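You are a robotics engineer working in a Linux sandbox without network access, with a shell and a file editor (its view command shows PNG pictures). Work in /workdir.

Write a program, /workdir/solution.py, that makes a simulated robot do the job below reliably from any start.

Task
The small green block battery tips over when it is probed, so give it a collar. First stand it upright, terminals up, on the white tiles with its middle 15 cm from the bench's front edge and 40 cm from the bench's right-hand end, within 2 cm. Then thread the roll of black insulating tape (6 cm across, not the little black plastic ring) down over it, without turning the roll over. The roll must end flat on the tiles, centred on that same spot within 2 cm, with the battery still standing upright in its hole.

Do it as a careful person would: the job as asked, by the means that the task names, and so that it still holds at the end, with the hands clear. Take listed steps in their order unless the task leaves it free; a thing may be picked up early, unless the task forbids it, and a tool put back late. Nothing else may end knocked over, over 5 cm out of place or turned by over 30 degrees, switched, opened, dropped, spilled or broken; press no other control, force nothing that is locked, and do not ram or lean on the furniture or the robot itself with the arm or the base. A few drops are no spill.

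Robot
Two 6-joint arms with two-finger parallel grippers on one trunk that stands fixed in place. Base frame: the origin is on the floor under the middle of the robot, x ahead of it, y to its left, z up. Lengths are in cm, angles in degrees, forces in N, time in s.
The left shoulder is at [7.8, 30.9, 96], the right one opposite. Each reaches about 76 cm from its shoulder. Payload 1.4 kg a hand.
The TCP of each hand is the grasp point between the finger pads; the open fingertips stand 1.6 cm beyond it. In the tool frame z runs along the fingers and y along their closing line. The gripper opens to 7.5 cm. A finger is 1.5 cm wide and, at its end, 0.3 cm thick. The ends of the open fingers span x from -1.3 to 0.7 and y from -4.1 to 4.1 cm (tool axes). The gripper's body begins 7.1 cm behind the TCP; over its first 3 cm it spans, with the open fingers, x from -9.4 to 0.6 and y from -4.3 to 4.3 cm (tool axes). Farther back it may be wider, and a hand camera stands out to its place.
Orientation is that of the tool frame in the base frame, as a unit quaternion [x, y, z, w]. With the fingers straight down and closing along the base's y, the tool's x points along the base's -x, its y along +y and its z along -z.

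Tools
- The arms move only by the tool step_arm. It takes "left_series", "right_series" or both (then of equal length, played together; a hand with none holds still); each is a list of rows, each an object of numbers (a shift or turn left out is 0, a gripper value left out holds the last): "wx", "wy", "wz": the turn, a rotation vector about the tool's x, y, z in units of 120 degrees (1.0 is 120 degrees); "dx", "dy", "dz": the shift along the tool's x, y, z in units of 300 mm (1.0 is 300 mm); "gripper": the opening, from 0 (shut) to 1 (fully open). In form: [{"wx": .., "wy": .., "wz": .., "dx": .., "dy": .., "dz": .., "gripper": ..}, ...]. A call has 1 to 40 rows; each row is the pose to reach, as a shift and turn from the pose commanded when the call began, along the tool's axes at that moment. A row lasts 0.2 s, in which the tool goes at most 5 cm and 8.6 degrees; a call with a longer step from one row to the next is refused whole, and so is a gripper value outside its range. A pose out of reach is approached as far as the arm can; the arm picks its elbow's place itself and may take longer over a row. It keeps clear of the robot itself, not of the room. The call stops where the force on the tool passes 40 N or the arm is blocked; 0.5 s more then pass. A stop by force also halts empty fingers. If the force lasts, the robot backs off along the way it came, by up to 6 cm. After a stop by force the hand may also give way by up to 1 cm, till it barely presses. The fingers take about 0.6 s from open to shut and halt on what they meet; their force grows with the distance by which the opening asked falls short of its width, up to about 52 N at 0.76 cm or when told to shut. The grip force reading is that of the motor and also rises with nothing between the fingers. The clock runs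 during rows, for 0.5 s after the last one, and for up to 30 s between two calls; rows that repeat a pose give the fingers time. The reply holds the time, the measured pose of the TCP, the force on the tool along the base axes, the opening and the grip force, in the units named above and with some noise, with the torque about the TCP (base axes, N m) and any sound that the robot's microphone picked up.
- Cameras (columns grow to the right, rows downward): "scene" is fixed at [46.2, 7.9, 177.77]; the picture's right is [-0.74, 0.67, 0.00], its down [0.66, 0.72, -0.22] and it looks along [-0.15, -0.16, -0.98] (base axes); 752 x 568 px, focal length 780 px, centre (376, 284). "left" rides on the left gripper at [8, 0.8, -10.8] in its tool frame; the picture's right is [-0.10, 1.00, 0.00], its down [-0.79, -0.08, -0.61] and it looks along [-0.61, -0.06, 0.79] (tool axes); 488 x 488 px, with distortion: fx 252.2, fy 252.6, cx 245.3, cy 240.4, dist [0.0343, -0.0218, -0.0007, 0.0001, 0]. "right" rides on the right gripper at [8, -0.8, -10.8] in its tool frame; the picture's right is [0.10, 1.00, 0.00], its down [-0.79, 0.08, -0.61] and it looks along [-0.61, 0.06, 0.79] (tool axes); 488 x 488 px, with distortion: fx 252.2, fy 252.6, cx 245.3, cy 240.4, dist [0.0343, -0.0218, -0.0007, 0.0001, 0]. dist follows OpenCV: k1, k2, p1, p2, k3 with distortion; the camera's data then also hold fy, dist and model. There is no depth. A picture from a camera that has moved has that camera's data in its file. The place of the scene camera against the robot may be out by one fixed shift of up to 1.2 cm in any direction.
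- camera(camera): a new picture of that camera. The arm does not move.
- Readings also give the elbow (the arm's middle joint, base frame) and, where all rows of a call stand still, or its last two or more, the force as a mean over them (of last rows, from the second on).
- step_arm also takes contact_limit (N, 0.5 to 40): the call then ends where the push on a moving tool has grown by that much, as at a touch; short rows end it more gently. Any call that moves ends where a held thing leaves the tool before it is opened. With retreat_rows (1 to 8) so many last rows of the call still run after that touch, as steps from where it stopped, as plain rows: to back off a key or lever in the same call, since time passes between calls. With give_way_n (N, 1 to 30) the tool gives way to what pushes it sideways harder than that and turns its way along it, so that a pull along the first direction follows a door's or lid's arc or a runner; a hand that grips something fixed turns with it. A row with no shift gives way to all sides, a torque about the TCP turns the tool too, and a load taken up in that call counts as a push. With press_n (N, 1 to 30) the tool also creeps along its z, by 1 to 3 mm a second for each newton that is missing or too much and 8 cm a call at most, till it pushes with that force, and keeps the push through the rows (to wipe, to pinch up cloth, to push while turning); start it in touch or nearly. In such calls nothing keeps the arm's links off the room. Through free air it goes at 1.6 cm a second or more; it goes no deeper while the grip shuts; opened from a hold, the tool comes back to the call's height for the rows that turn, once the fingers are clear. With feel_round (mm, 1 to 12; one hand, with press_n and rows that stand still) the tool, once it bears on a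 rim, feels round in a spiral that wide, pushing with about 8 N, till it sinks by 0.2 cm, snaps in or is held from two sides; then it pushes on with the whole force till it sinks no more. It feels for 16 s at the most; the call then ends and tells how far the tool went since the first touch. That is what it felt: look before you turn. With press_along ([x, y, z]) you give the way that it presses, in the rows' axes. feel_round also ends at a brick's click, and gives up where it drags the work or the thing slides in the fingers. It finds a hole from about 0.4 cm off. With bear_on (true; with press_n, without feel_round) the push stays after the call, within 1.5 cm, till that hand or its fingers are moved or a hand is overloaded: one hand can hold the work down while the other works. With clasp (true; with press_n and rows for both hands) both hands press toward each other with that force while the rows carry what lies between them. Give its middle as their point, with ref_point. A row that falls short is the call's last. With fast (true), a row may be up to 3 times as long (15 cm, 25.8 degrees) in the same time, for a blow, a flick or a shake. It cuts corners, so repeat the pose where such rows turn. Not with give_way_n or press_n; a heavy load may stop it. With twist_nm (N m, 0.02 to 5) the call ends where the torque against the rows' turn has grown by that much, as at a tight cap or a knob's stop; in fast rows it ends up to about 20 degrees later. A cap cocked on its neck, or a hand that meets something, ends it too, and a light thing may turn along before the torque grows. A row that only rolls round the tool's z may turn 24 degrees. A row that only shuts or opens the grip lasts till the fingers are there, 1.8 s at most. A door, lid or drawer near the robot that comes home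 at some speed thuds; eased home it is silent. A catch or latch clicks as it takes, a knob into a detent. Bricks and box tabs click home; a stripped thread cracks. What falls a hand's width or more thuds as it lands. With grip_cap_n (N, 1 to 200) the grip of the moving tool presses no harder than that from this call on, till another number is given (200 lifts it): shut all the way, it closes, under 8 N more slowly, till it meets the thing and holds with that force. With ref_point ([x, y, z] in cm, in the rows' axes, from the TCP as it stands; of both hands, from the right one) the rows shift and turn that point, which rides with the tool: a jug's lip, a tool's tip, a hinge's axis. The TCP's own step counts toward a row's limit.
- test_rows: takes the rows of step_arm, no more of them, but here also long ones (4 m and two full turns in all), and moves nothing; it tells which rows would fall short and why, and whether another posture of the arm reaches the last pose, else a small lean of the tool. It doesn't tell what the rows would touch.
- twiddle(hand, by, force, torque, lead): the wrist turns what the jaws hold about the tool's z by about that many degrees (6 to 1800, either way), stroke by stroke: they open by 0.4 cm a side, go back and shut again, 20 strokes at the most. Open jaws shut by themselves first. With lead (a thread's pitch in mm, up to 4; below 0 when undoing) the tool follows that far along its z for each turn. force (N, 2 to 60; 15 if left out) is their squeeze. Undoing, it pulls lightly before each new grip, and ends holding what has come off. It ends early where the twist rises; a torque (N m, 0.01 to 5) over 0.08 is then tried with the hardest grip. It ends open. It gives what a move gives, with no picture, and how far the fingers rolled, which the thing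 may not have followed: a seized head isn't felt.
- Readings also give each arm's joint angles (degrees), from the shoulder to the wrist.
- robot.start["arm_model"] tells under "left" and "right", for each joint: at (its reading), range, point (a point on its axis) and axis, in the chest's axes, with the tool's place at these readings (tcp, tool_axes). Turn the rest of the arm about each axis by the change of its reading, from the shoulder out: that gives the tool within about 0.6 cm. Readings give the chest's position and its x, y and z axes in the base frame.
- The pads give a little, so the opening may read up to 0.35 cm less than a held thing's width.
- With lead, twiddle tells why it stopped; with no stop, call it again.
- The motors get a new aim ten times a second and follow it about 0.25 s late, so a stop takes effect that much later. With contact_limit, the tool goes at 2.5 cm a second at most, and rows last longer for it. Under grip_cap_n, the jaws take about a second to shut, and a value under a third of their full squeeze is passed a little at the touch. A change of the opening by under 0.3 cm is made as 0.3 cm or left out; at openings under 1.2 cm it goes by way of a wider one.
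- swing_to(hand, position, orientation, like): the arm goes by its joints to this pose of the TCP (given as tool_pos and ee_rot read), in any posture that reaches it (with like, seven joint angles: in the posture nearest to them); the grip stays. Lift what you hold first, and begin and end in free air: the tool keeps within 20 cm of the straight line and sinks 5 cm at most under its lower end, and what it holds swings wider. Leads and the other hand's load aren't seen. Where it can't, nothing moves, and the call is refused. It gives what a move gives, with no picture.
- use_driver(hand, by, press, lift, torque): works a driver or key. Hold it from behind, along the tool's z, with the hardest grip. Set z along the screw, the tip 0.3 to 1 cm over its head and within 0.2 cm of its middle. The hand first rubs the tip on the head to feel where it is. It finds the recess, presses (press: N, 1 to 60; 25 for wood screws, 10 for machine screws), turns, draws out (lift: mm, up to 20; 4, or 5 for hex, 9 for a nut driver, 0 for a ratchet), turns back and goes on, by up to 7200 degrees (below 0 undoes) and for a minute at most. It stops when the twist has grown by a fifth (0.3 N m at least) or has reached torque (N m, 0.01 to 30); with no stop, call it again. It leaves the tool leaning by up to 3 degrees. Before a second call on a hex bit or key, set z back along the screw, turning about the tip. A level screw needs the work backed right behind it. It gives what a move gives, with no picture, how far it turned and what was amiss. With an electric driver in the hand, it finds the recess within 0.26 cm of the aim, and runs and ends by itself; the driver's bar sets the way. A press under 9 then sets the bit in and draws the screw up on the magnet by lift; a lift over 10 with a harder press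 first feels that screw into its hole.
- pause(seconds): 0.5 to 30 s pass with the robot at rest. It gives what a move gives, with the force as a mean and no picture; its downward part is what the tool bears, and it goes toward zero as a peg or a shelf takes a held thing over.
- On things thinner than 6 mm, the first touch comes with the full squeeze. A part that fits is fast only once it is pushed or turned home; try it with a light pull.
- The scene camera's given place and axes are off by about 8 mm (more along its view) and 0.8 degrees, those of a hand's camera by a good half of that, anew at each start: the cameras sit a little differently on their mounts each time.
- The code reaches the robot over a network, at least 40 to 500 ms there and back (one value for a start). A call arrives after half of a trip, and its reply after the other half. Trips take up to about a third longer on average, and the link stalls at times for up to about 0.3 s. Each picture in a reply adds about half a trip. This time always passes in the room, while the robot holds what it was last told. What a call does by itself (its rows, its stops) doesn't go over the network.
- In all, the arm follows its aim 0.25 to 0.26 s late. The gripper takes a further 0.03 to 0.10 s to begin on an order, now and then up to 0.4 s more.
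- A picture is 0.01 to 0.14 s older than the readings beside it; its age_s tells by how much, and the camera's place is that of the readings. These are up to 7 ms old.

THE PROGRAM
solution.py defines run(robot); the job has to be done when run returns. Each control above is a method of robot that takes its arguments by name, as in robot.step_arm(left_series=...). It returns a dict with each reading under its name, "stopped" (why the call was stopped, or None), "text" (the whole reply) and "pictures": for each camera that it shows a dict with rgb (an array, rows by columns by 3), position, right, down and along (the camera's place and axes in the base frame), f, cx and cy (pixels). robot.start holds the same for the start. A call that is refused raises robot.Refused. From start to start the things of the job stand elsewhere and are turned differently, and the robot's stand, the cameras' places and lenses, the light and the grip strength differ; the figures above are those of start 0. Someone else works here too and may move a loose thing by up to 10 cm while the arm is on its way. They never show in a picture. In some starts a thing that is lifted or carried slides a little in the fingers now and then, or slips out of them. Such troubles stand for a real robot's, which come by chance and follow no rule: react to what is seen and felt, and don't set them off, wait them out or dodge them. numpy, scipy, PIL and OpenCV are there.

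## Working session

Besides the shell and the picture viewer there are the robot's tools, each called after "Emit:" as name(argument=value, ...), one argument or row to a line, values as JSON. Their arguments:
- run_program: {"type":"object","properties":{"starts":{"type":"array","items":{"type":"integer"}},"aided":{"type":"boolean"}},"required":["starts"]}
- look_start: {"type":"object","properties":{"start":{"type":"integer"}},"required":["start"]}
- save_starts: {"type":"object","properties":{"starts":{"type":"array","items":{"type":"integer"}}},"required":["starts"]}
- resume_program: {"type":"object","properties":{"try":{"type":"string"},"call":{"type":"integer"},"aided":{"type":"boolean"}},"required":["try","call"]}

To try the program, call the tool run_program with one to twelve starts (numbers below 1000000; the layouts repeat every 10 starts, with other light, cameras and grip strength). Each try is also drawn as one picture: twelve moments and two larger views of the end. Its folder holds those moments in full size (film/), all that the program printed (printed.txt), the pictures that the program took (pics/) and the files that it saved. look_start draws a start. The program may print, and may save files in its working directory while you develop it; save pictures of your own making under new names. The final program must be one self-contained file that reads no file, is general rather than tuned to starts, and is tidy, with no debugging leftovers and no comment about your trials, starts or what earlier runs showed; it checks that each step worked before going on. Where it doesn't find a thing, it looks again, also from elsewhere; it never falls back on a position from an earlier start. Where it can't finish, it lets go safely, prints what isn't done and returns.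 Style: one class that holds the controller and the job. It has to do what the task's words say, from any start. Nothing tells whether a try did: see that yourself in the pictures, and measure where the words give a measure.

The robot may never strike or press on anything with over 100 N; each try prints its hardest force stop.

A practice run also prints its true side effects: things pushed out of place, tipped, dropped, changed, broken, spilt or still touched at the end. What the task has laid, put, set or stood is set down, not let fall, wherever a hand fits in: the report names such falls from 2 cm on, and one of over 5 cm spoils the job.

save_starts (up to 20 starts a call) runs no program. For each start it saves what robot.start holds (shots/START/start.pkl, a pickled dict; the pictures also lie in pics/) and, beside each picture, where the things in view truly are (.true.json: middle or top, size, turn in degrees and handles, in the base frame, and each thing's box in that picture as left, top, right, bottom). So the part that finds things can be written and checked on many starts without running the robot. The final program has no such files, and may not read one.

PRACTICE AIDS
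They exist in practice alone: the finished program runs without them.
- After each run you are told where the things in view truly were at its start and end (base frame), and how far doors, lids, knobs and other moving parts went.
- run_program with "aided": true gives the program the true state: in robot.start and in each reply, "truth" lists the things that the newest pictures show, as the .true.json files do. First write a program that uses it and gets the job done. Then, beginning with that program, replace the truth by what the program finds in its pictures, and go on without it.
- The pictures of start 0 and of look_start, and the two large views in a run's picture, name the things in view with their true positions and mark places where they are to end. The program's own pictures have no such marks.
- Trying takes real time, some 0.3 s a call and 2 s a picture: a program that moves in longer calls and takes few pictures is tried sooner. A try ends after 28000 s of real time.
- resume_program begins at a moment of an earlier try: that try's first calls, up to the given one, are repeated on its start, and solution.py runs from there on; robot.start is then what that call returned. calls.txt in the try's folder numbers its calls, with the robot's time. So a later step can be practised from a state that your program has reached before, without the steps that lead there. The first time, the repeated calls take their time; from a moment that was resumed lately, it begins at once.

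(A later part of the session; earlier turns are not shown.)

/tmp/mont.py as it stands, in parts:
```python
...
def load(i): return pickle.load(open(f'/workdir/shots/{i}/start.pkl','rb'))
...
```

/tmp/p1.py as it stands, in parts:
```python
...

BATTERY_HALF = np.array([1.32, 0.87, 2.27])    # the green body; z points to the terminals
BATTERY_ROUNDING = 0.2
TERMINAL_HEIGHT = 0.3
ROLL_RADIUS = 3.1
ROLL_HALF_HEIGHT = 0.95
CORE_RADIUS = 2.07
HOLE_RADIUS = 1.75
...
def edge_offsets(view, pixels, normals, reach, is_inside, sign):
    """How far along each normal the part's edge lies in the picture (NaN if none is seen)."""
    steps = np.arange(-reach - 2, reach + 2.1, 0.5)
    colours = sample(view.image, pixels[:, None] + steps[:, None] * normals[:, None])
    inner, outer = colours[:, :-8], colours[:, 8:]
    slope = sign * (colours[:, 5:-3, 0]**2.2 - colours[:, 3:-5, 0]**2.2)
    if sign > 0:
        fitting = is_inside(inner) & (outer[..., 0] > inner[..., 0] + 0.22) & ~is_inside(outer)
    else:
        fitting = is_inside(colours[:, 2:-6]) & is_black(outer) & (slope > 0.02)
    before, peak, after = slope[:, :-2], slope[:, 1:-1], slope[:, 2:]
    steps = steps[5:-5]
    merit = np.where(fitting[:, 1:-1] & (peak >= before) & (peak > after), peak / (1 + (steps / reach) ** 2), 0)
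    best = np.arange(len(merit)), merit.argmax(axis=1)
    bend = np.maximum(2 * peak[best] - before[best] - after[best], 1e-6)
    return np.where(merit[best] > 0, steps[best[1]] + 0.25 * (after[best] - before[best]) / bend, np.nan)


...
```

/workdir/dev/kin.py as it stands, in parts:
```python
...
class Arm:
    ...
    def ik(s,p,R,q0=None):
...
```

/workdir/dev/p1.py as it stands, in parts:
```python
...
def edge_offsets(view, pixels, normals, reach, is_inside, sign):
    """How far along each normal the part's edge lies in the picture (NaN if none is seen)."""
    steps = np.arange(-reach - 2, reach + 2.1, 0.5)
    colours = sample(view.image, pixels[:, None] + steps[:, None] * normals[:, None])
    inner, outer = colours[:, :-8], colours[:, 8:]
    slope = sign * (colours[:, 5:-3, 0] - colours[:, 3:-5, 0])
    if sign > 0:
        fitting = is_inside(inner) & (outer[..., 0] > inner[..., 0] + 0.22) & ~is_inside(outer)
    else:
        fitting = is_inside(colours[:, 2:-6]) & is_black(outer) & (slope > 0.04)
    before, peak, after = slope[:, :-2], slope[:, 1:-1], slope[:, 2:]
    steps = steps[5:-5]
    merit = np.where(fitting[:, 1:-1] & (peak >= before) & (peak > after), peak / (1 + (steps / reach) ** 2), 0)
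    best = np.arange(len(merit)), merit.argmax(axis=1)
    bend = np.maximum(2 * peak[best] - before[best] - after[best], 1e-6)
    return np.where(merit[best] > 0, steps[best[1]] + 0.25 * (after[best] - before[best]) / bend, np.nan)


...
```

```bash
cd /workdir/dev; python3 - <<'E'
s=open('p1.py').read()
s=s.replace("slope = sign * (colours[:, 5:-3, 0] - colours[:, 3:-5, 0])","slope = sign * (colours[:, 5:-3, 0] ** 2 - colours[:, 3:-5, 0] ** 2)    # squared: light, not grey levels").replace("(slope > 0.04)","(slope > 0.02)")
s=s.replace("[1.32, 0.87, 2.27]","[1.325, 0.87, 2.27]").replace("BATTERY_ROUNDING = 0.2","BATTERY_ROUNDING = 0.18").replace("ROLL_RADIUS = 3.1\n","ROLL_RADIUS = 3.11\n").replace("CORE_RADIUS = 2.07","CORE_RADIUS = 2.03")
open('p1.py','w').write(s)
E
cat > t8.py <<'E'
from kin import *
np.set_printoptions(precision=2,suppress=True,linewidth=220,floatmode='fixed',sign=' ')
L=pickle.load(open('/workdir/runs/003_start0/log.pkl','rb'))
A=Arm(L[0][2]['arm_model']['left'],L[0][2]['chest position'])
prev=None
for n,k,r in L[39:]:
    if n=='swing_to': p=np.array(k['position']);R=Rot.from_quat(k['orientation']).as_matrix()
    elif n=='step_arm':
        d=k['left_series'][0];p=p+R@np.array([d['dx'],d['dy'],d['dz']])*30
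    q=np.delete(r['left_joint angles'],2);qc,e=A.ik(p,R,q)
    q2,e=A.ik(np.array(r['left_tool_pos']),Rot.from_quat(r['left_ee_rot']).as_matrix(),q)
    if prev is not None: print('dcmd',(qc-prev[1])[:4],'moved',(q2-prev[0])[:4],'cmd-read',(qc-q2))
    prev=q2,qc
E
python3 t8.py
```

```text
dcmd [-0.22 -0.01  0.03 -0.01] moved [-0.10 -0.03 -0.02  0.03] cmd-read [-0.04  0.75 -0.33 -0.06  0.45  0.25]
dcmd [-0.22 -0.01  0.01 -0.00] moved [-0.11 -0.17  0.37 -0.31] cmd-read [-0.14  0.91 -0.69  0.25  0.34  0.06]
dcmd [-0.22  0.00 -0.01  0.00] moved [-0.19  0.09 -0.08  0.01] cmd-read [-0.17  0.83 -0.61  0.24  0.29 -0.11]
dcmd [-0.22  0.01 -0.02  0.01] moved [-0.25  0.04 -0.03 -0.09] cmd-read [-0.14  0.80 -0.61  0.34  0.17 -0.05]
dcmd [-0.22  0.01 -0.02  0.01] moved [-0.25  0.37 -0.69  0.44] cmd-read [-0.11  0.43  0.06 -0.09  0.08 -0.10]
dcmd [-0.22  0.01 -0.01  0.01] moved [-0.13 -0.17  0.31 -0.24] cmd-read [-0.19  0.61 -0.26  0.16  0.01 -0.17]
dcmd [ 0.22 -0.00  0.01 -0.00] moved [ 0.09  0.08 -0.11  0.06] cmd-read [-0.07  0.53 -0.15  0.10 -0.03 -0.03]
dcmd [ 0.22 -0.01  0.02 -0.01] moved [ 0.14 -0.09  0.14 -0.05] cmd-read [ 0.01  0.61 -0.27  0.14  0.01  0.04]
dcmd [ 0.22 -0.00  0.01 -0.00] moved [ 0.11  0.15 -0.32  0.18] cmd-read [ 0.12  0.46  0.05 -0.04  0.09  0.24]
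dcmd [ 0.22  0.01 -0.01  0.00] moved [ 0.04 -0.27  0.59 -0.37] cmd-read [ 0.29  0.74 -0.55  0.34  0.29  0.39]
dcmd [ 0.22  0.01 -0.01  0.00] moved [ 0.25 -0.05  0.17 -0.14] cmd-read [ 0.26  0.80 -0.73  0.48  0.41  0.44]
dcmd [ 0.22  0.01 -0.02  0.01] moved [ 0.17  0.35 -0.70  0.48] cmd-read [ 0.31  0.46 -0.05  0.01  0.45  0.44]
dcmd [ 0.22  0.01 -0.01  0.01] moved [ 0.26 -0.32  0.56 -0.37] cmd-read [ 0.26  0.79 -0.62  0.39  0.41  0.44]
dcmd [ 0.22  0.03 -0.05  0.03] moved [ 0.34  0.06 -0.09  0.04] cmd-read [ 0.14  0.76 -0.58  0.37  0.38  0.45]
dcmd [ 0.22  0.02 -0.04  0.02] moved [ 0.17  0.21 -0.36  0.25] cmd-read [ 0.20  0.57 -0.26  0.14  0.43  0.49]
dcmd [-0.22 -0.02  0.03 -0.02] moved [-0.01 -0.07 -0.09  0.05] cmd-read [-0.01  0.62 -0.14  0.07  0.30  0.31]
dcmd [-0.22 -0.01  0.02 -0.01] moved [-0.15  0.05  0.02 -0.05] cmd-read [-0.08  0.55 -0.13  0.12  0.19  0.01]
dcmd [-0.22 -0.01  0.03 -0.01] moved [-0.16  0.08 -0.18  0.09] cmd-read [-0.14  0.46  0.07  0.01  0.17 -0.04]
dcmd [-0.00  1.05 -1.98  0.92] moved [-0.02  1.01 -1.82  0.80] cmd-read [-0.12  0.50 -0.09  0.13  0.14 -0.13]
dcmd [-0.00  1.15 -2.19  1.04] moved [ 0.03  1.01 -1.93  0.90] cmd-read [-0.16  0.64 -0.35  0.26  0.16 -0.03]
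dcmd [-0.00  1.23 -2.34  1.10] moved [-0.01  0.64 -1.26  0.63] cmd-read [-0.15  1.23 -1.43  0.74  0.17 -0.02]
dcmd [-0.00  1.50 -2.89  1.40] moved [-0.05  1.91 -3.74  1.85] cmd-read [-0.10  0.82 -0.58  0.29  0.16 -0.11]
dcmd [-0.00  1.79 -3.49  1.70] moved [ 0.00  1.79 -3.53  1.72] cmd-read [-0.10  0.82 -0.54  0.28  0.19  0.02]
dcmd [ 0.00 -1.77  3.46 -1.69] moved [-0.03 -0.96  3.63 -1.78] cmd-read [-0.08  0.00 -0.71  0.37  0.18 -0.04]
dcmd [ 0.00 -1.45  2.78 -1.33] moved [ 0.04 -0.52  1.92 -0.88] cmd-read [-0.11 -0.92  0.16 -0.08  0.06 -0.08]
dcmd [ 0.00 -1.26  2.41 -1.14] moved [ 0.02 -1.08  2.05 -0.75] cmd-read [-0.13 -1.10  0.52 -0.47  0.14 -0.00]
dcmd [ 0.00 -1.16  2.20 -1.04] moved [ 0.01 -0.97  1.86 -0.88] cmd-read [-0.13 -1.30  0.86 -0.64  0.01 -0.08]
dcmd [ 0.00 -1.08  2.03 -0.96] moved [-0.05 -1.39  2.75 -1.38] cmd-read [-0.09 -0.99  0.15 -0.22  0.16  0.04]
dcmd [ 0.00 -0.99  1.86 -0.87] moved [ 0.04 -1.16  1.99 -0.83] cmd-read [-0.13 -0.82  0.02 -0.25  0.14  0.00]
dcmd [ 0.00 -0.93  1.72 -0.79] moved [-0.00 -0.76  1.60 -0.84] cmd-read [-0.12 -0.99  0.14 -0.21  0.15  0.01]
dcmd [ 0.00 -0.89  1.64 -0.75] moved [-0.01 -0.95  1.54 -0.59] cmd-read [-0.11 -0.92  0.23 -0.37  0.15  0.01]
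dcmd [-0.00 -0.21  1.30 -1.09] moved [-0.00 -0.07  1.27 -1.09] cmd-read [-0.11 -1.06  0.26 -0.37  0.18  0.01]
dcmd [-0.00 -0.15  1.18 -1.03] moved [ 0.01 -0.23  1.09 -0.81] cmd-read [-0.11 -0.98  0.35 -0.59  0.04 -0.10]
dcmd [ 0.00 -0.11  1.12 -1.01] moved [-0.04  0.03  0.42 -0.71] cmd-read [-0.08 -1.11  1.05 -0.88  0.14  0.05]
dcmd [-0.00 -0.10  1.10 -0.99] moved [ 0.04 -0.30  1.87 -1.44] cmd-read [-0.12 -0.92  0.27 -0.43  0.01 -0.07]
dcmd [ 0.00 -0.05  1.01 -0.96] moved [-0.01  0.05  0.43 -0.73] cmd-read [-0.11 -1.03  0.86 -0.66  0.06 -0.08]
dcmd [-0.00  0.03 -0.97  0.93] moved [-0.03  0.09 -0.18  0.31] cmd-read [-0.08 -1.08  0.07 -0.04  0.14 -0.07]
dcmd [-0.00  0.12 -1.13  1.00] moved [ 0.00 -0.04 -0.45  0.50] cmd-read [-0.08 -0.92 -0.61  0.47  0.16  0.04]
dcmd [ 0.00  0.11 -1.11  1.00] moved [-0.01 -0.05 -1.51  0.97] cmd-read [-0.08 -0.76 -0.20  0.50  0.10 -0.02]
dcmd [-0.00  0.15 -1.20  1.04] moved [-0.03  0.18 -1.23  1.42] cmd-read [-0.05 -0.79 -0.17  0.12  0.09 -0.02]
dcmd [ 0.00  0.19 -1.26  1.07] moved [ 0.05 -0.22 -0.69  0.53] cmd-read [-0.09 -0.39 -0.74  0.66  0.10 -0.04]
```

```bash
cd /workdir; ls -la . dev runs; cat dev/p1.py
```

```text
.:
total 32
drwxr-xr-x  7 agent agent 4096 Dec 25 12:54 .
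drwxr-xr-x 22 root  root  4096 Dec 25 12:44 ..
drwxr-xr-x  2 agent agent 4096 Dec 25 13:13 dev
drwxr-xr-x  2 agent agent 4096 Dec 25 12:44 pics
drwxr-xr-x  4 agent agent 4096 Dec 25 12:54 runs
drwxr-xr-x 42 agent agent 4096 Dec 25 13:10 shots
-rw-r--r--  1 agent agent 2897 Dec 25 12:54 solution.py
drwxr-xr-x  3 agent agent 4096 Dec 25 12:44 start0

dev:
total 53756
drwxr-xr-x 2 agent agent     4096 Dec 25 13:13 .
drwxr-xr-x 7 agent agent     4096 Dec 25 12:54 ..
-rw-r--r-- 1 agent agent 46463174 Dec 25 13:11 V.pkl
-rw-r--r-- 1 agent agent     2394 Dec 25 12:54 ex1.py
-rw-r--r-- 1 agent agent     2454 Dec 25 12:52 kin.py
-rw-r--r-- 1 agent agent     3244 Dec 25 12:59 lines.py
-rw-r--r-- 1 agent agent  1233296 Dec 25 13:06 m_a.png
-rw-r--r-- 1 agent agent  2382488 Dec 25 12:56 m_b.png
-rw-r--r-- 1 agent agent  3629008 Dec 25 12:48 m_c.png
-rw-r--r-- 1 agent agent      832 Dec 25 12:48 mont.py
-rw-r--r-- 1 agent agent      624 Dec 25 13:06 ov.py
-rw-r--r-- 1 agent agent    16156 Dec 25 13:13 p1.py
-rw-r--r-- 1 agent agent      503 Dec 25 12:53 rec.py
-rw-r--r-- 1 agent agent     2737 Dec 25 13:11 reg.py
-rw-r--r-- 1 agent agent     1005 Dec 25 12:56 t1.py
-rw-r--r-- 1 agent agent     1202 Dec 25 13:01 t2.py
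-rw-r--r-- 1 agent agent      708 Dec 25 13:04 t3.py
-rw-r--r-- 1 agent agent      761 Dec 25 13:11 t4.py
-rw-r--r-- 1 agent agent      936 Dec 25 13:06 t5.py
-rw-r--r-- 1 agent agent     1646 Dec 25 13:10 t6.py
-rw-r--r-- 1 agent agent     1559 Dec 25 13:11 t7.py
-rw-r--r-- 1 agent agent      717 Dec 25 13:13 t8.py
-rw-r--r-- 1 agent agent     2094 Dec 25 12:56 vis.py
-rw-r--r-- 1 agent agent  1235811 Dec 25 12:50 z.png

runs:
total 16
drwxr-xr-x 4 agent agent 4096 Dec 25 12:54 .
drwxr-xr-x 7 agent agent 4096 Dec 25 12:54 ..
drwxr-xr-x 4 agent agent 4096 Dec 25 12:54 002_start0
drwxr-xr-x 4 agent agent 4096 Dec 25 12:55 003_start0
"""Stand the block battery on its spot on the bench and lower the roll of tape over it.

The arms' own readings are some degrees off, so every picture is first matched to
the joints between the bench's tiles. That gives the true place of the camera, and
of the hand that carries it. Battery and roll are then measured by fitting their
outlines, on the bench and in the hand. Lengths are in cm, poses are 4 x 4 matrices.
"""
import itertools
from types import SimpleNamespace

import cv2
import numpy as np
from scipy.spatial.transform import Rotation

SPOT_FROM_FRONT = 15.0
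SPOT_FROM_END = 40.0
TILE = 23.2

BATTERY_HALF = np.array([1.325, 0.87, 2.27])    # the green body; z points to the terminals
BATTERY_ROUNDING = 0.18
TERMINAL_HEIGHT = 0.3
ROLL_RADIUS = 3.11
ROLL_HALF_HEIGHT = 0.95
CORE_RADIUS = 2.03
HOLE_RADIUS = 1.75

HANDS = ("left", "right")
FULL_OPENING = 7.5
FINGERTIPS = np.array([[0.6, -3.95, 1.6], [0.6, 3.95, 1.6]])    # as the hand's camera sees them
UP = np.array([0.0, 0.0, 1.0])


# ---------------------------------------------------------------- geometry

def turn(vector):
    return cv2.Rodrigues(np.asarray(vector, float))[0]


def turn_between(start, end):
    """Rotation vector, in base axes, that takes one pose's axes to another's."""
    return Rotation.from_matrix(end[:3, :3] @ start[:3, :3].T).as_rotvec()


def make_pose(axes, place):
    pose = np.eye(4)
    pose[:3, :3] = axes
    pose[:3, 3] = place
    return pose


def square_up(columns):
    return Rotation.from_matrix(np.array(columns, float).T).as_matrix()


def shifted(pose, shift):
    return make_pose(pose[:3, :3], pose[:3, 3] + shift)


def nudged(pose, change):
    """The pose turned about its origin by change[:3] and shifted by change[3:]."""
    return make_pose(turn(change[:3]) @ pose[:3, :3], pose[:3, 3] + change[3:])


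def difference(start, end):
    return np.r_[turn_between(start, end), end[:3, 3] - start[:3, 3]]


def placed(pose, points):
    return points @ pose[:3, :3].T + pose[:3, 3]


def yawed(degrees):
    return turn(UP * np.radians(degrees))


def bearing(vector):
    return np.degrees(np.arctan2(vector[1], vector[0]))


def tilt(axis):
    return np.degrees(np.arccos(np.clip(axis[2], -1, 1)))


def tool_pose(place, heading, lean):
    """Fingers closing level, pointing down and leaning towards the heading."""
    axes = yawed(heading) @ turn([0, -np.radians(lean), 0]) @ np.diag([-1.0, 1.0, -1.0])
    return make_pose(axes, place)


def spread(degrees, lengths):
    """Standard deviations of a pose as a six-vector, from angles and lengths."""
    return np.r_[np.radians(np.broadcast_to(degrees, 3)), np.broadcast_to(lengths, 3)]


def circle(radius, height, count=48):
    angles = np.linspace(0, 2 * np.pi, count, endpoint=False)
    return np.c_[radius * np.cos(angles), radius * np.sin(angles), np.full(count, height)]


def rounded_box(half, rounding):
    octant = np.array([d for d in itertools.product((0, 1, 2), repeat=3) if max(d) == 2], float)
    corner = half - rounding + rounding * octant / np.linalg.norm(octant, axis=1)[:, None]
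    return np.vstack([corner * signs for signs in itertools.product((-1, 1), repeat=3)])


# ---------------------------------------------------------------- pictures

def make_view(picture):
    """A picture with the tiles' white scaled to 1, its lens and its stated pose."""
    rgb = picture["rgb"].astype(np.float32)
    paleness = rgb.min(axis=2)
    white = np.median(rgb[paleness >= np.percentile(paleness, 80)], axis=0)
    lens = np.array([[picture["f"], 0, picture["cx"]],
                     [0, picture.get("fy", picture["f"]), picture["cy"]], [0, 0, 1]], float)
    axes = square_up([picture["right"], picture["down"], picture["along"]])
    stated = make_pose(axes, picture["position"])
    return SimpleNamespace(image=rgb / white, lens=lens, stated=stated, pose=stated,
                           dist=np.array(picture.get("dist", np.zeros(5)), float))


def project(view, points):
    local = (points - view.pose[:3, 3]) @ view.pose[:3, :3]
    depth = np.maximum(local[..., 2], 1e-2)
    x, y = local[..., 0] / depth, local[..., 1] / depth
    k1, k2, p1, p2, k3 = view.dist
    r2 = np.minimum(x * x + y * y, 2.5)
    scale = 1 + r2 * (k1 + r2 * (k2 + r2 * k3))
    bent = np.stack([x * scale + 2 * p1 * x * y + p2 * (r2 + 2 * x * x),
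                     y * scale + 2 * p2 * x * y + p1 * (r2 + 2 * y * y)], axis=-1)
    return bent * view.lens.diagonal()[:2] + view.lens[:2, 2]


def sight_lines(view, pixels):
    """Directions through these pixels in the camera's axes, with depth 1."""
    flat = cv2.undistortPoints(np.array(pixels, float).reshape(-1, 1, 2), view.lens, view.dist)
    return np.c_[flat[:, 0], np.ones(len(flat))]


def on_level(camera, sights, height):
    """Where a camera's sight lines meet a level plane (very far off if they rise)."""
    rays = sights @ camera[:3, :3].T
    return camera[:3, 3] + rays * ((height - camera[2, 3]) / np.minimum(rays[:, 2:], -1e-3))


def sample(image, pixels):
    """The image at a two-dimensional array of pixels; black outside the picture."""
    pixels = np.clip(pixels, -10, 5000).astype(np.float32)
    return cv2.remap(image, pixels[..., 0], pixels[..., 1], cv2.INTER_LINEAR)


def is_green(colour):
    red, green, blue = np.moveaxis(colour, -1, 0)
    return (green > 1.25 * red + 0.02) & (green > 1.03 * blue)


def is_tan(colour):
    red, green, blue = np.moveaxis(colour, -1, 0)
    return (red > 1.18 * blue + 0.02) & (green > 1.06 * blue) & (red > green)


def is_black(colour):
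    return (colour.max(axis=-1) < 0.48) & (np.ptp(colour, axis=-1) < 0.08)


def is_pale(colour):
    return colour.min(axis=-1) > 0.5


def ridge_points(view):
    """Middles and normals of thin dark lines on a pale ground, to a fraction of a pixel."""
    red = view.image[..., 0]
    best = None
    for scale in (1.2, 2.2):
        dy, dx = np.gradient(cv2.GaussianBlur(np.log(red + 0.05), (0, 0), scale))
        dxy, dxx = np.gradient(dx)
        dyy = np.gradient(dy, axis=0)
        bend = (dxx + dyy) / 2 + np.hypot((dxx - dyy) / 2, dxy)
        angle = np.arctan2(2 * dxy, dxx - dyy) / 2
        offset = -(dx * np.cos(angle) + dy * np.sin(angle)) / np.maximum(bend, 1e-6)
        found = np.stack([bend * (scale ** 2 + 1), np.cos(angle), np.sin(angle), offset])
        best = found if best is None else np.where(found[0] > 1.15 * best[0], found, best)
    strength, nx, ny, offset = best
    rows, columns = np.nonzero((strength > 0.03) & (abs(offset) * np.maximum(abs(nx), abs(ny)) < 0.55))
    normals = np.c_[nx[rows, columns], ny[rows, columns]]
    points = np.c_[columns, rows] + offset[rows, columns][:, None] * normals
    ground = cv2.GaussianBlur(red, (0, 0), 1)
    limit = np.array(red.shape[::-1]) - 1
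    sides = np.array([ground[tuple(np.clip(np.rint(points + step * normals).astype(int), 0, limit).T[::-1])]
                      for step in (-7, 7)])
    keep = ((sides.min(axis=0) > 0.5) & (np.ptp(sides, axis=0) < 0.15 * sides.max(axis=0))
            & (points > 5).all(axis=1) & (points < limit - 5).all(axis=1))
    return points[keep], normals[keep], strength[rows, columns][keep]


def straight_lines(view):
    """The straight dark lines of a picture, longest first, each with its ends' sight lines."""
    pixels, normals, strengths = ridge_points(view)
    if len(pixels) < 30:
        return []
    focal = view.lens[0, 0]
    points = sight_lines(view, pixels)[:, :2] * focal
    free = np.ones(len(points), bool)
    tried = ~free
    lines = []
    for seed in np.random.default_rng(0).permutation(len(points)):
        if tried[seed]:
            continue
        middle, normal = points[seed], normals[seed]
        along = np.array([-normal[1], normal[0]])
        for reach, width in ((12, 1.5), (30, 1.0), (70, 0.8), (200, 0.7), (900, 0.6), (900, 0.6)):
            members = np.nonzero(free & (abs((points - middle) @ normal) < width)
                                 & (abs((points - middle) @ along) < reach) & (abs(normals @ normal) > 0.97))[0]
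            if len(members) < 8:
                break
            middle = points[members].mean(axis=0)
            normal, along = np.linalg.eigh(np.cov(points[members].T))[1].T
        tried[members] = True
        members = members[np.argsort(points[members] @ along)]
        runs = np.split(members, np.nonzero(np.diff(points[members] @ along) > 4)[0] + 1)
        runs = [run for run in runs if len(run) > 8 and np.ptp(points[run] @ along) > 14]
        length = sum(np.ptp(points[run] @ along) for run in runs)
        if length < 35:
            continue
        members = np.concatenate(runs)
        middle = points[members].mean(axis=0)
        variances, axes = np.linalg.eigh(np.cov(points[members].T))
        if variances[0] < 0.2 ** 2:
            stations = (points[members] - middle) @ axes[:, 1]
            ends = (middle + np.outer([stations.min(), stations.max()], axes[:, 1])) / focal
            lines.append(SimpleNamespace(ends=np.c_[ends, [1, 1]], length=length,
                                         strength=np.median(strengths[members])))
            free[members] = False
    return sorted(lines, key=lambda line: -line.length)


def squaring_turn(view):
    """The small turn of the camera that lays most of its lines along the room's axes."""
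    if len(view.lines) < 4:
        return np.zeros(3)
    planes = np.array([np.cross(*line.ends) for line in view.lines]) @ view.pose[:3, :3].T
    planes /= np.linalg.norm(planes, axis=1)[:, None]
    lengths = np.array([line.length for line in view.lines])
    best_score, best = -np.inf, None
    for trio in itertools.combinations(range(min(len(planes), 10)), 3):
        weights, change = np.isin(range(len(planes)), trio) * lengths, np.zeros(3)
        for step in range(5):
            turned = planes @ turn(change).T
            axes = np.eye(3)[abs(turned).argmin(axis=1)]
            misses = (turned * axes).sum(axis=1)
            if step >= 2:
                weights = lengths * np.exp(-(misses * lengths / 0.8) ** 2)
            slopes = np.cross(turned, axes) * weights[:, None]
            change -= np.linalg.solve(slopes.T @ slopes + 9 * np.eye(3), slopes.T @ (misses * weights) + 9 * change)
        score = (weights / np.sqrt(lengths)).sum() - (np.linalg.norm(change) / 0.04) ** 2
        if score > best_score:
            best_score, best = score, change
    return best


def level_lines(view, height):
    """Lines that would run along x or y on this level: (line, the axis across it, its ends)."""
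    for line in view.lines:
        ends = on_level(view.pose, line.ends, height)
        ends = ends[np.argsort(np.linalg.norm(ends - view.pose[:3, 3], axis=1))]
        run = abs(ends[1] - ends[0])[:2]
        if run.min() < 0.35 * run.max() and np.linalg.norm(ends[1] - view.pose[:3, 3]) < 300:
            yield line, int(run.argmin()), ends


def fingertip_pixels(views, mount):
    """The tips of the open fingers, from what stays dark in all of a hand camera's pictures."""
    brightest = np.max([view.image[..., 0] for view in views], axis=0)
    camera = SimpleNamespace(lens=views[0].lens, dist=views[0].dist, pose=mount)
    steps = np.arange(-36, 36, 0.25)
    tips = []
    for expected in project(camera, FINGERTIPS):
        pixels = expected + np.stack(np.meshgrid(steps, steps), axis=-1)
        patch = sample(brightest, pixels)
        dark = patch < (np.percentile(patch, 5) + np.percentile(patch, 70)) / 2
        _, labels, stats, _ = cv2.connectedComponentsWithStats(
            cv2.morphologyEx(dark.astype(np.uint8), cv2.MORPH_OPEN, np.ones((9, 9), np.uint8)))
        if len(stats) < 2:
            return None
        finger = 1 + stats[1:, cv2.CC_STAT_AREA].argmax()
        top = stats[finger, cv2.CC_STAT_TOP]
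        tips.append(pixels[top:top + 8][labels[top:top + 8] == finger].mean(axis=0))
    return np.array(tips)


# ---------------------------------------------------------------- fitting outlines

# A thing is a list of convex parts: their points, the colour inside the outline,
# and the sign of the step in brightness on the way out.
BATTERY = [(rounded_box(BATTERY_HALF, BATTERY_ROUNDING), is_green, 1)]
ROLL = [(np.vstack([circle(ROLL_RADIUS, -ROLL_HALF_HEIGHT), circle(ROLL_RADIUS, ROLL_HALF_HEIGHT)]), is_black, 1),
        (circle(CORE_RADIUS, ROLL_HALF_HEIGHT), is_tan, -1)]


def outline(view, points):
    """Points along a convex part's outline, their pixels and the outward normals there."""
    pixels = project(view, points)
    hull = cv2.convexHull(pixels.astype(np.float32), returnPoints=False).ravel()
    following = np.roll(hull, -1)
    sides = pixels[following] - pixels[hull]
    lengths = np.linalg.norm(sides, axis=1) + 1e-9
    walked = np.cumsum(lengths)
    stations = np.linspace(0, walked[-1], int(np.clip(walked[-1] / 2, 24, 200)), endpoint=False)
    side = np.searchsorted(walked, stations, side="right")
    left_over = ((walked[side] - stations) / lengths[side])[:, None]
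    rim = left_over * points[hull[side]] + (1 - left_over) * points[following[side]]
    return rim, project(view, rim), sides[side] @ [[0, -1], [1, 0]] / lengths[side][:, None]


def edge_offsets(view, pixels, normals, reach, is_inside, sign):
    """How far along each normal the part's edge lies in the picture (NaN if none is seen)."""
    steps = np.arange(-reach - 2, reach + 2.1, 0.5)
    colours = sample(view.image, pixels[:, None] + steps[:, None] * normals[:, None])
    inner, outer = colours[:, :-8], colours[:, 8:]
    slope = sign * (colours[:, 5:-3, 0] ** 2 - colours[:, 3:-5, 0] ** 2)    # squared: light, not grey levels
    if sign > 0:
        fitting = is_inside(inner) & (outer[..., 0] > inner[..., 0] + 0.22) & ~is_inside(outer)
    else:
        fitting = is_inside(colours[:, 2:-6]) & is_black(outer) & (slope > 0.02)
    before, peak, after = slope[:, :-2], slope[:, 1:-1], slope[:, 2:]
    steps = steps[5:-5]
    merit = np.where(fitting[:, 1:-1] & (peak >= before) & (peak > after), peak / (1 + (steps / reach) ** 2), 0)
    best = np.arange(len(merit)), merit.argmax(axis=1)
    bend = np.maximum(2 * peak[best] - before[best] - after[best], 1e-6)
    return np.where(merit[best] > 0, steps[best[1]] + 0.25 * (after[best] - before[best]) / bend, np.nan)


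def fit(thing, views, guess, doubt, reaches=(10, 6, 4, 3, 2, 2)):
    """Move a thing's pose from the guess, known to within the doubt, onto its edges in the views.

    The result tells which share of the outline lies on edges (support) and which
    share has bare tiles just inside it or the battery's green just outside (conflict).
    """
    pose = guess
    stiffness = np.diag(doubt ** -2.0)
    for reach in reaches:
        normal_matrix, pull = stiffness.copy(), stiffness @ -difference(guess, pose)
        on_edge, wrong = [], []
        for view, (points, is_inside, sign) in itertools.product(views, thing):
            rim, pixels, normals = outline(view, placed(pose, points))
            offsets = edge_offsets(view, pixels, normals, reach, is_inside, sign)
            on_edge.append(abs(offsets) < 0.8)
            if sign > 0:
                inner, outer = sample(view.image, pixels + np.multiply.outer([-2.5, 2.5], normals))
                wrong.append(is_pale(inner) & ~is_tan(inner) | is_green(outer) & (is_inside is is_green))
            by_shift = np.stack([((project(view, rim + 0.01 * axis) - pixels) * normals).sum(axis=1) / 0.01
                                 for axis in np.eye(3)], axis=1)
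            slopes = np.c_[np.cross(rim - pose[:3, 3], by_shift), by_shift]
            weights = np.nan_to_num(1 / (1 + (offsets / (0.25 * reach)) ** 2))
            normal_matrix += slopes.T @ (slopes * weights[:, None])
            pull += slopes.T @ (weights * np.nan_to_num(offsets))
        pose = nudged(pose, np.linalg.solve(normal_matrix, pull))
    support, conflict = np.concatenate(on_edge).mean(), np.concatenate(wrong).mean()
    return SimpleNamespace(pose=pose, support=support, conflict=conflict, merit=support - 2 * conflict,
                           doubt=np.sqrt(np.linalg.inv(normal_matrix).diagonal()))
```

```bash
cd /workdir/dev; for f in kin.py reg.py rec.py ov.py mont.py ex1.py; do echo "=== $f"; cat $f; done
```

```text
=== kin.py
import numpy as np,pickle,cv2
from scipy.spatial.transform import Rotation as Rot
def rot(v): return cv2.Rodrigues(np.asarray(v,float))[0]
def rotvec(R): return Rot.from_matrix(R).as_rotvec()
class Arm:
    def __init__(s,m,chest=(0,0,96)):
        s.free=[i for i in range(7) if m['range'][i][1]>m['range'][i][0]]
        s.at=np.array(m['at'])[s.free];s.rng=np.array(m['range'])[s.free];s.pt=(np.array(m['point'])+chest)[s.free];s.ax=np.array(m['axis'])[s.free]
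        s.ax/=np.linalg.norm(s.ax,axis=1)[:,None]
        s.tcp=np.array(m['tcp'])+chest;s.R=np.array(m['tool_axes']).T
        u,_,v=np.linalg.svd(s.R);s.R=u@v
        s.rng[2,0]=20
    def fk(s,q,full=False):
        R=np.eye(3);t=np.zeros(3);P=[];A=[]
        for i in range(6):
            P.append(R@s.pt[i]+t);A.append(R@s.ax[i])
            r=rot(s.ax[i]*np.radians(q[i]-s.at[i]))
            t=t+R@(s.pt[i]-r@s.pt[i]);R=R@r
        if full: return R@s.tcp+t,R@s.R,np.array(P),np.array(A)
        return R@s.tcp+t,R@s.R
    def ik(s,p,R,q0=None):
        if q0 is None:
            d=p-s.pt[0];b=np.degrees(np.arctan2(d[1],d[0]));sg=s.ax[0,2]
            h=np.degrees(np.arctan2(R[1,1],R[0,1]))-90
            roll=(b-h+180)%360-180
            q0=[sg*b,45,65,50,90,np.clip(roll*-s.ax[5,2],-110,110)]
        q=np.array(q0,float)
        for it in range(40):
            pp,RR,P,A=s.fk(q,True)
            e=np.r_[p-pp,20*rotvec(R@RR.T)]
            if np.linalg.norm(e)<0.01:break
            J=np.vstack([np.cross(A,pp-P).T,20*A.T])
            dq=np.degrees(np.linalg.solve(J.T@J+0.5*np.eye(6),J.T@e))
            dq*=min(1,25/abs(dq).max())
            q=np.clip(q+dq,s.rng[:,0],s.rng[:,1])
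        return q,np.linalg.norm(e)
    def margin(s,p,R):
        q,e=s.ik(p,R)
        return (-1 if e>0.05 else min((q-s.rng[:,0]).min(),(s.rng[:,1]-q).min())),q
def tool(az,tilt):
    return rot([0,0,np.radians(az)])@rot([0,-np.radians(tilt),0])@np.diag([-1.,1,-1])
if __name__=='__main__':
    s=pickle.load(open('/workdir/shots/0/start.pkl','rb'))
    np.set_printoptions(precision=1,suppress=True,linewidth=200)
    A=Arm(s['arm_model']['right'])
    for r in (35,42,48,53,56,59,62,65):
      print('r',r)
      for tilt in (-35,-30,-25,-20,-10,0,10,20,30,40):
        row=''
        for az in range(-150,151,10):
            m=min(A.margin(np.array([6+r,-30,z]),tool(az,tilt))[0] for z in (81.2,88))
            row+=' .' if m<0 else '%2d'%min(m/2,9)
        print('%4d'%tilt,row)
=== reg.py
from lines import *
PITCH=23.2
def line_res(R,p,ends,axis,off,h,f):
    # grid line: coordinate[axis]=off, z=h
    d=np.eye(3)[1-axis];o=np.zeros(3);o[axis]=off;o[2]=h;o[1-axis]=p[1-axis]
    n=np.cross(d,o-p)@R
    return f*(ends@n)/np.hypot(n[0],n[1])
def register(c,ls,grid,cov,pivot=None):
    h=grid[2];f=c.K[0,0];pivot=c.p if pivot is None else pivot
    def pose(x):
        r=rot(x[:3]);return r@c.R,pivot+r@(c.p-pivot)+x[3:]
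    cands=[]
    for l in ls:
        d=l['ends']@c.R.T
        if (d[:,2]>-0.03).any():continue
        P=c.p+d*((h-c.p[2])/d[:,2:]);e=P[1]-P[0];axis=int(abs(e[0])>abs(e[1]))
        if abs(e[axis])>0.35*abs(e[1-axis]):continue
        near=P[np.argmin(np.linalg.norm(P-c.p,axis=1))]
        k=round((near[axis]-grid[axis])/PITCH)
        if k<0:continue
        cands.append((l,axis,grid[axis]+k*PITCH,k))
    def res(x,cd): return line_res(*pose(x),cd[0]['ends'],cd[1],cd[2],h,f)/(0.12+12/cd[0]['L'])
    def jac(x,cd):
        r=res(x,cd);return r,np.array([(res(x+1e-5*e,cd)-r)/1e-5 for e in np.eye(6)]).T
    W=np.linalg.inv(cov)
    def solve(S,x):
        for it in range(3):
            rj=[jac(x,cands[i]) for i in S];r=np.concatenate([a for a,b in rj]);J=np.vstack([b for a,b in rj])
            H=J.T@J+W;x=x-np.linalg.solve(H,J.T@r+W@x)
        r=np.concatenate([res(x,cands[i]) for i in S])
        return x,r@r+x@W@x,np.linalg.inv(H),r
    best=(0,[],np.zeros(6),cov,None)
    for seed in range(min(4,len(cands))):
        S=[];x=np.zeros(6);cost=0;C=cov;r=None
        for i in [seed]+[j for j in range(len(cands)) if j!=seed]:
            x2,c2,C2,r2=solve(S+[i],x)
            if c2-cost<12: S.append(i);x,cost,C,r=x2,c2,C2,r2
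        score=sum(8+cands[i][0]['L']/25 for i in S)-cost
        if score>best[0]:best=(score,S,x,C,r)
    return best[2],best[3],[(cands[i][1],cands[i][3],int(cands[i][0]['L'])) for i in best[1]],best[4],pose(best[2])
if __name__=='__main__':
    import sys
    np.set_printoptions(precision=2,suppress=True,linewidth=220)
    L=pickle.load(open('/workdir/runs/003_start0/log.pkl','rb'))
    grid=(43.1,-35.7,79.6)
    for i,(n,k,r) in enumerate(L):
        if n!='camera': st=r
        for h,p in r['pictures'].items():
            c=Cam(p);ls,_=ridge_lines(c)
            T=Rot.from_quat(st[h+'_ee_rot']).as_matrix() if h!='scene' else np.eye(3)
            piv=np.array(st[h+'_tool_pos']) if h!='scene' else None
            x,C,S,rr,_=register(c,ls,grid,np.diag([.04]*3+[1.]*3)**2,piv)
            sd=np.sqrt(np.diag(C))
            print(i,h[0],'w',np.degrees(x[:3]),'wt',np.degrees(T.T@x[:3]),'t',x[3:],'sd',np.degrees(sd[:3]).max().round(2),sd[3:].max().round(2),len(S),np.abs(rr).max().round(1),np.delete(st.get(h+'_joint angles',[0]*7),2).round())
=== rec.py


# ---- development recorder ----
import pickle as _pickle
class _Rec:
    def __init__(s, robot):
        s._r = robot; s.start = robot.start; s.Refused = robot.Refused
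        s.log = [('start', {}, robot.start)]
    def __getattr__(s, n):
        f = getattr(s._r, n)
        def g(**k):
            r = f(**k); s.log.append((n, k, r)); return r
        return g
_run = run
def run(robot):
    r = _Rec(robot)
    try:
        _run(r)
    finally:
        _pickle.dump(r.log, open('log.pkl', 'wb'))
=== ov.py
from p1 import *
from mont import *
def overlay(v,things,size=110,zoom=4,centre=None):
    c=project(v,things[0][1][:3,3]) if centre is None else centre
    o=np.round(c-size/2)
    px=o+np.stack(np.meshgrid(np.arange(size*zoom),np.arange(size*zoom)),-1)/zoom
    im=np.clip(sample(v.image,px)*215,0,255).astype(np.uint8).copy()
    for th,pose in things:
        for pts,ins,sg in th:
            rim,uv,n=outline(v,placed(pose,pts));off=edge_offsets(v,uv,n,2,ins,sg)
            for q,f in zip((uv-o)*zoom,off): cv2.circle(im,(int(round(q[0])),int(round(q[1]))),1,(255,255,0) if abs(f)<.8 else (255,0,0),-1)
    return im
=== mont.py
import pickle,cv2,numpy as np,sys
def load(i): return pickle.load(open(f'/workdir/shots/{i}/start.pkl','rb'))
def montage(ims,cols):
    h=max(i.shape[0] for i in ims);w=max(i.shape[1] for i in ims)
    rows=(len(ims)+cols-1)//cols
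    M=np.zeros((rows*h,cols*w,3),np.uint8)
    for k,im in enumerate(ims):
        if im.ndim==2: im=np.dstack([im]*3)
        M[k//cols*h:k//cols*h+im.shape[0],k%cols*w:k%cols*w+im.shape[1]]=im
    return M
def save(p,im): cv2.imwrite(p,im[...,::-1] if im.ndim==3 else im)
if __name__=='__main__':
    for name,r in (('a',range(0,6)),('b',range(6,12)),('c',range(12,18))):
        ims=[]
        for i in r:
            im=load(i)['pictures']['scene']['rgb'].copy()
            cv2.putText(im,str(i),(10,30),0,1,(255,0,0),2); ims.append(im)
        save(f'/workdir/dev/m_{name}.png',montage(ims,3))
=== ex1.py
import numpy as np,cv2
from scipy.spatial.transform import Rotation as Rot
def rot(v): return cv2.Rodrigues(np.asarray(v,float))[0]
def tool(az,tilt):
    return rot([0,0,np.radians(az)])@rot([0,-np.radians(tilt),0])@np.diag([-1.,1,-1])
def run(robot):
    np.set_printoptions(precision=2,suppress=True,linewidth=200)
    print(robot.start.keys())
    def swing(h,p,az,tilt,pic=True):
        R=tool(az,tilt)
        try:
            r=robot.swing_to(hand=h,position=list(map(float,p)),orientation=Rot.from_matrix(R).as_quat().tolist())
        except robot.Refused as e:
            print('refused',p,az,tilt,e);return
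        print(h,p,az,tilt,'t',r['time_s'],'err',np.array(r[h+'_tool_pos'])-p,np.degrees((Rot.from_quat(r[h+'_ee_rot'])*Rot.from_matrix(R).inv()).as_rotvec()),r[h+'_joint angles'],r[h+'_contact_force'],r['stopped'],list(r['pictures']))
        if pic: r=robot.camera(camera=h)
        return r
    r=swing('right',(38,-25,100),0,0);print(r['text'],r.keys())
    swing('right',(45,-20,105),0,15)
    swing('right',(45,-35,100),0,10)
    swing('right',(38,-15,103),90,0)
    swing('right',(50,-15,100),20,25)
    swing('right',(53,0,98),30,35)
    swing('right',(55,1,90),30,30)
    swing('right',(43.2,-19.6,92),15,30)
    swing('right',(43.2,-19.6,87),15,30)
    robot.camera(camera='scene')
    r=robot.step_arm(right_series=[dict(gripper=0.0)]);print(r['text'],list(r['pictures']))
    r=robot.step_arm(right_series=[dict(gripper=1.0)])
    swing('right',(43.2,-19.6,100),15,30)
    swing('right',(35,-25,100),0,0)
    swing('left',(40,30,103),0,5)
    swing('left',(48,15,103),-20,22)
    swing('left',(53,1,98),-30,35)
    swing('left',(55,1,90),-30,30)
    swing('left',(45.4,1.9,92),-30,30)
    swing('left',(45.4,1.9,88),-30,30)
    robot.camera(camera='scene')
    swing('left',(50,10,92),-70,30)
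    r=swing('left',(55,1,92),-30,30,False)
    # small steps
    h='left';R=tool(-30,30);p0=np.array(r[h+'_tool_pos']);c=np.zeros(3)
    u=np.array([np.cos(np.radians(-30)),np.sin(np.radians(-30)),0]);v=np.array([-u[1],u[0],0]);w=np.array([0,0,1.]);B=np.array([u,v,w])
    for d in [v*.2]*6+[-v*.2]*9+[v*.2]*3+[u*.2]*5+[-u*.2]*8+[-w*.4]*5+[w*.4]*5:
        c+=d;t=R.T@d/30
        r=robot.step_arm(left_series=[dict(dx=t[0],dy=t[1],dz=t[2])])
        print('cmd',B@c,'got',B@(np.array(r[h+'_tool_pos'])-[55,1,92]),r[h+'_joint angles'],r[h+'_contact_force'],r['time_s'])
```

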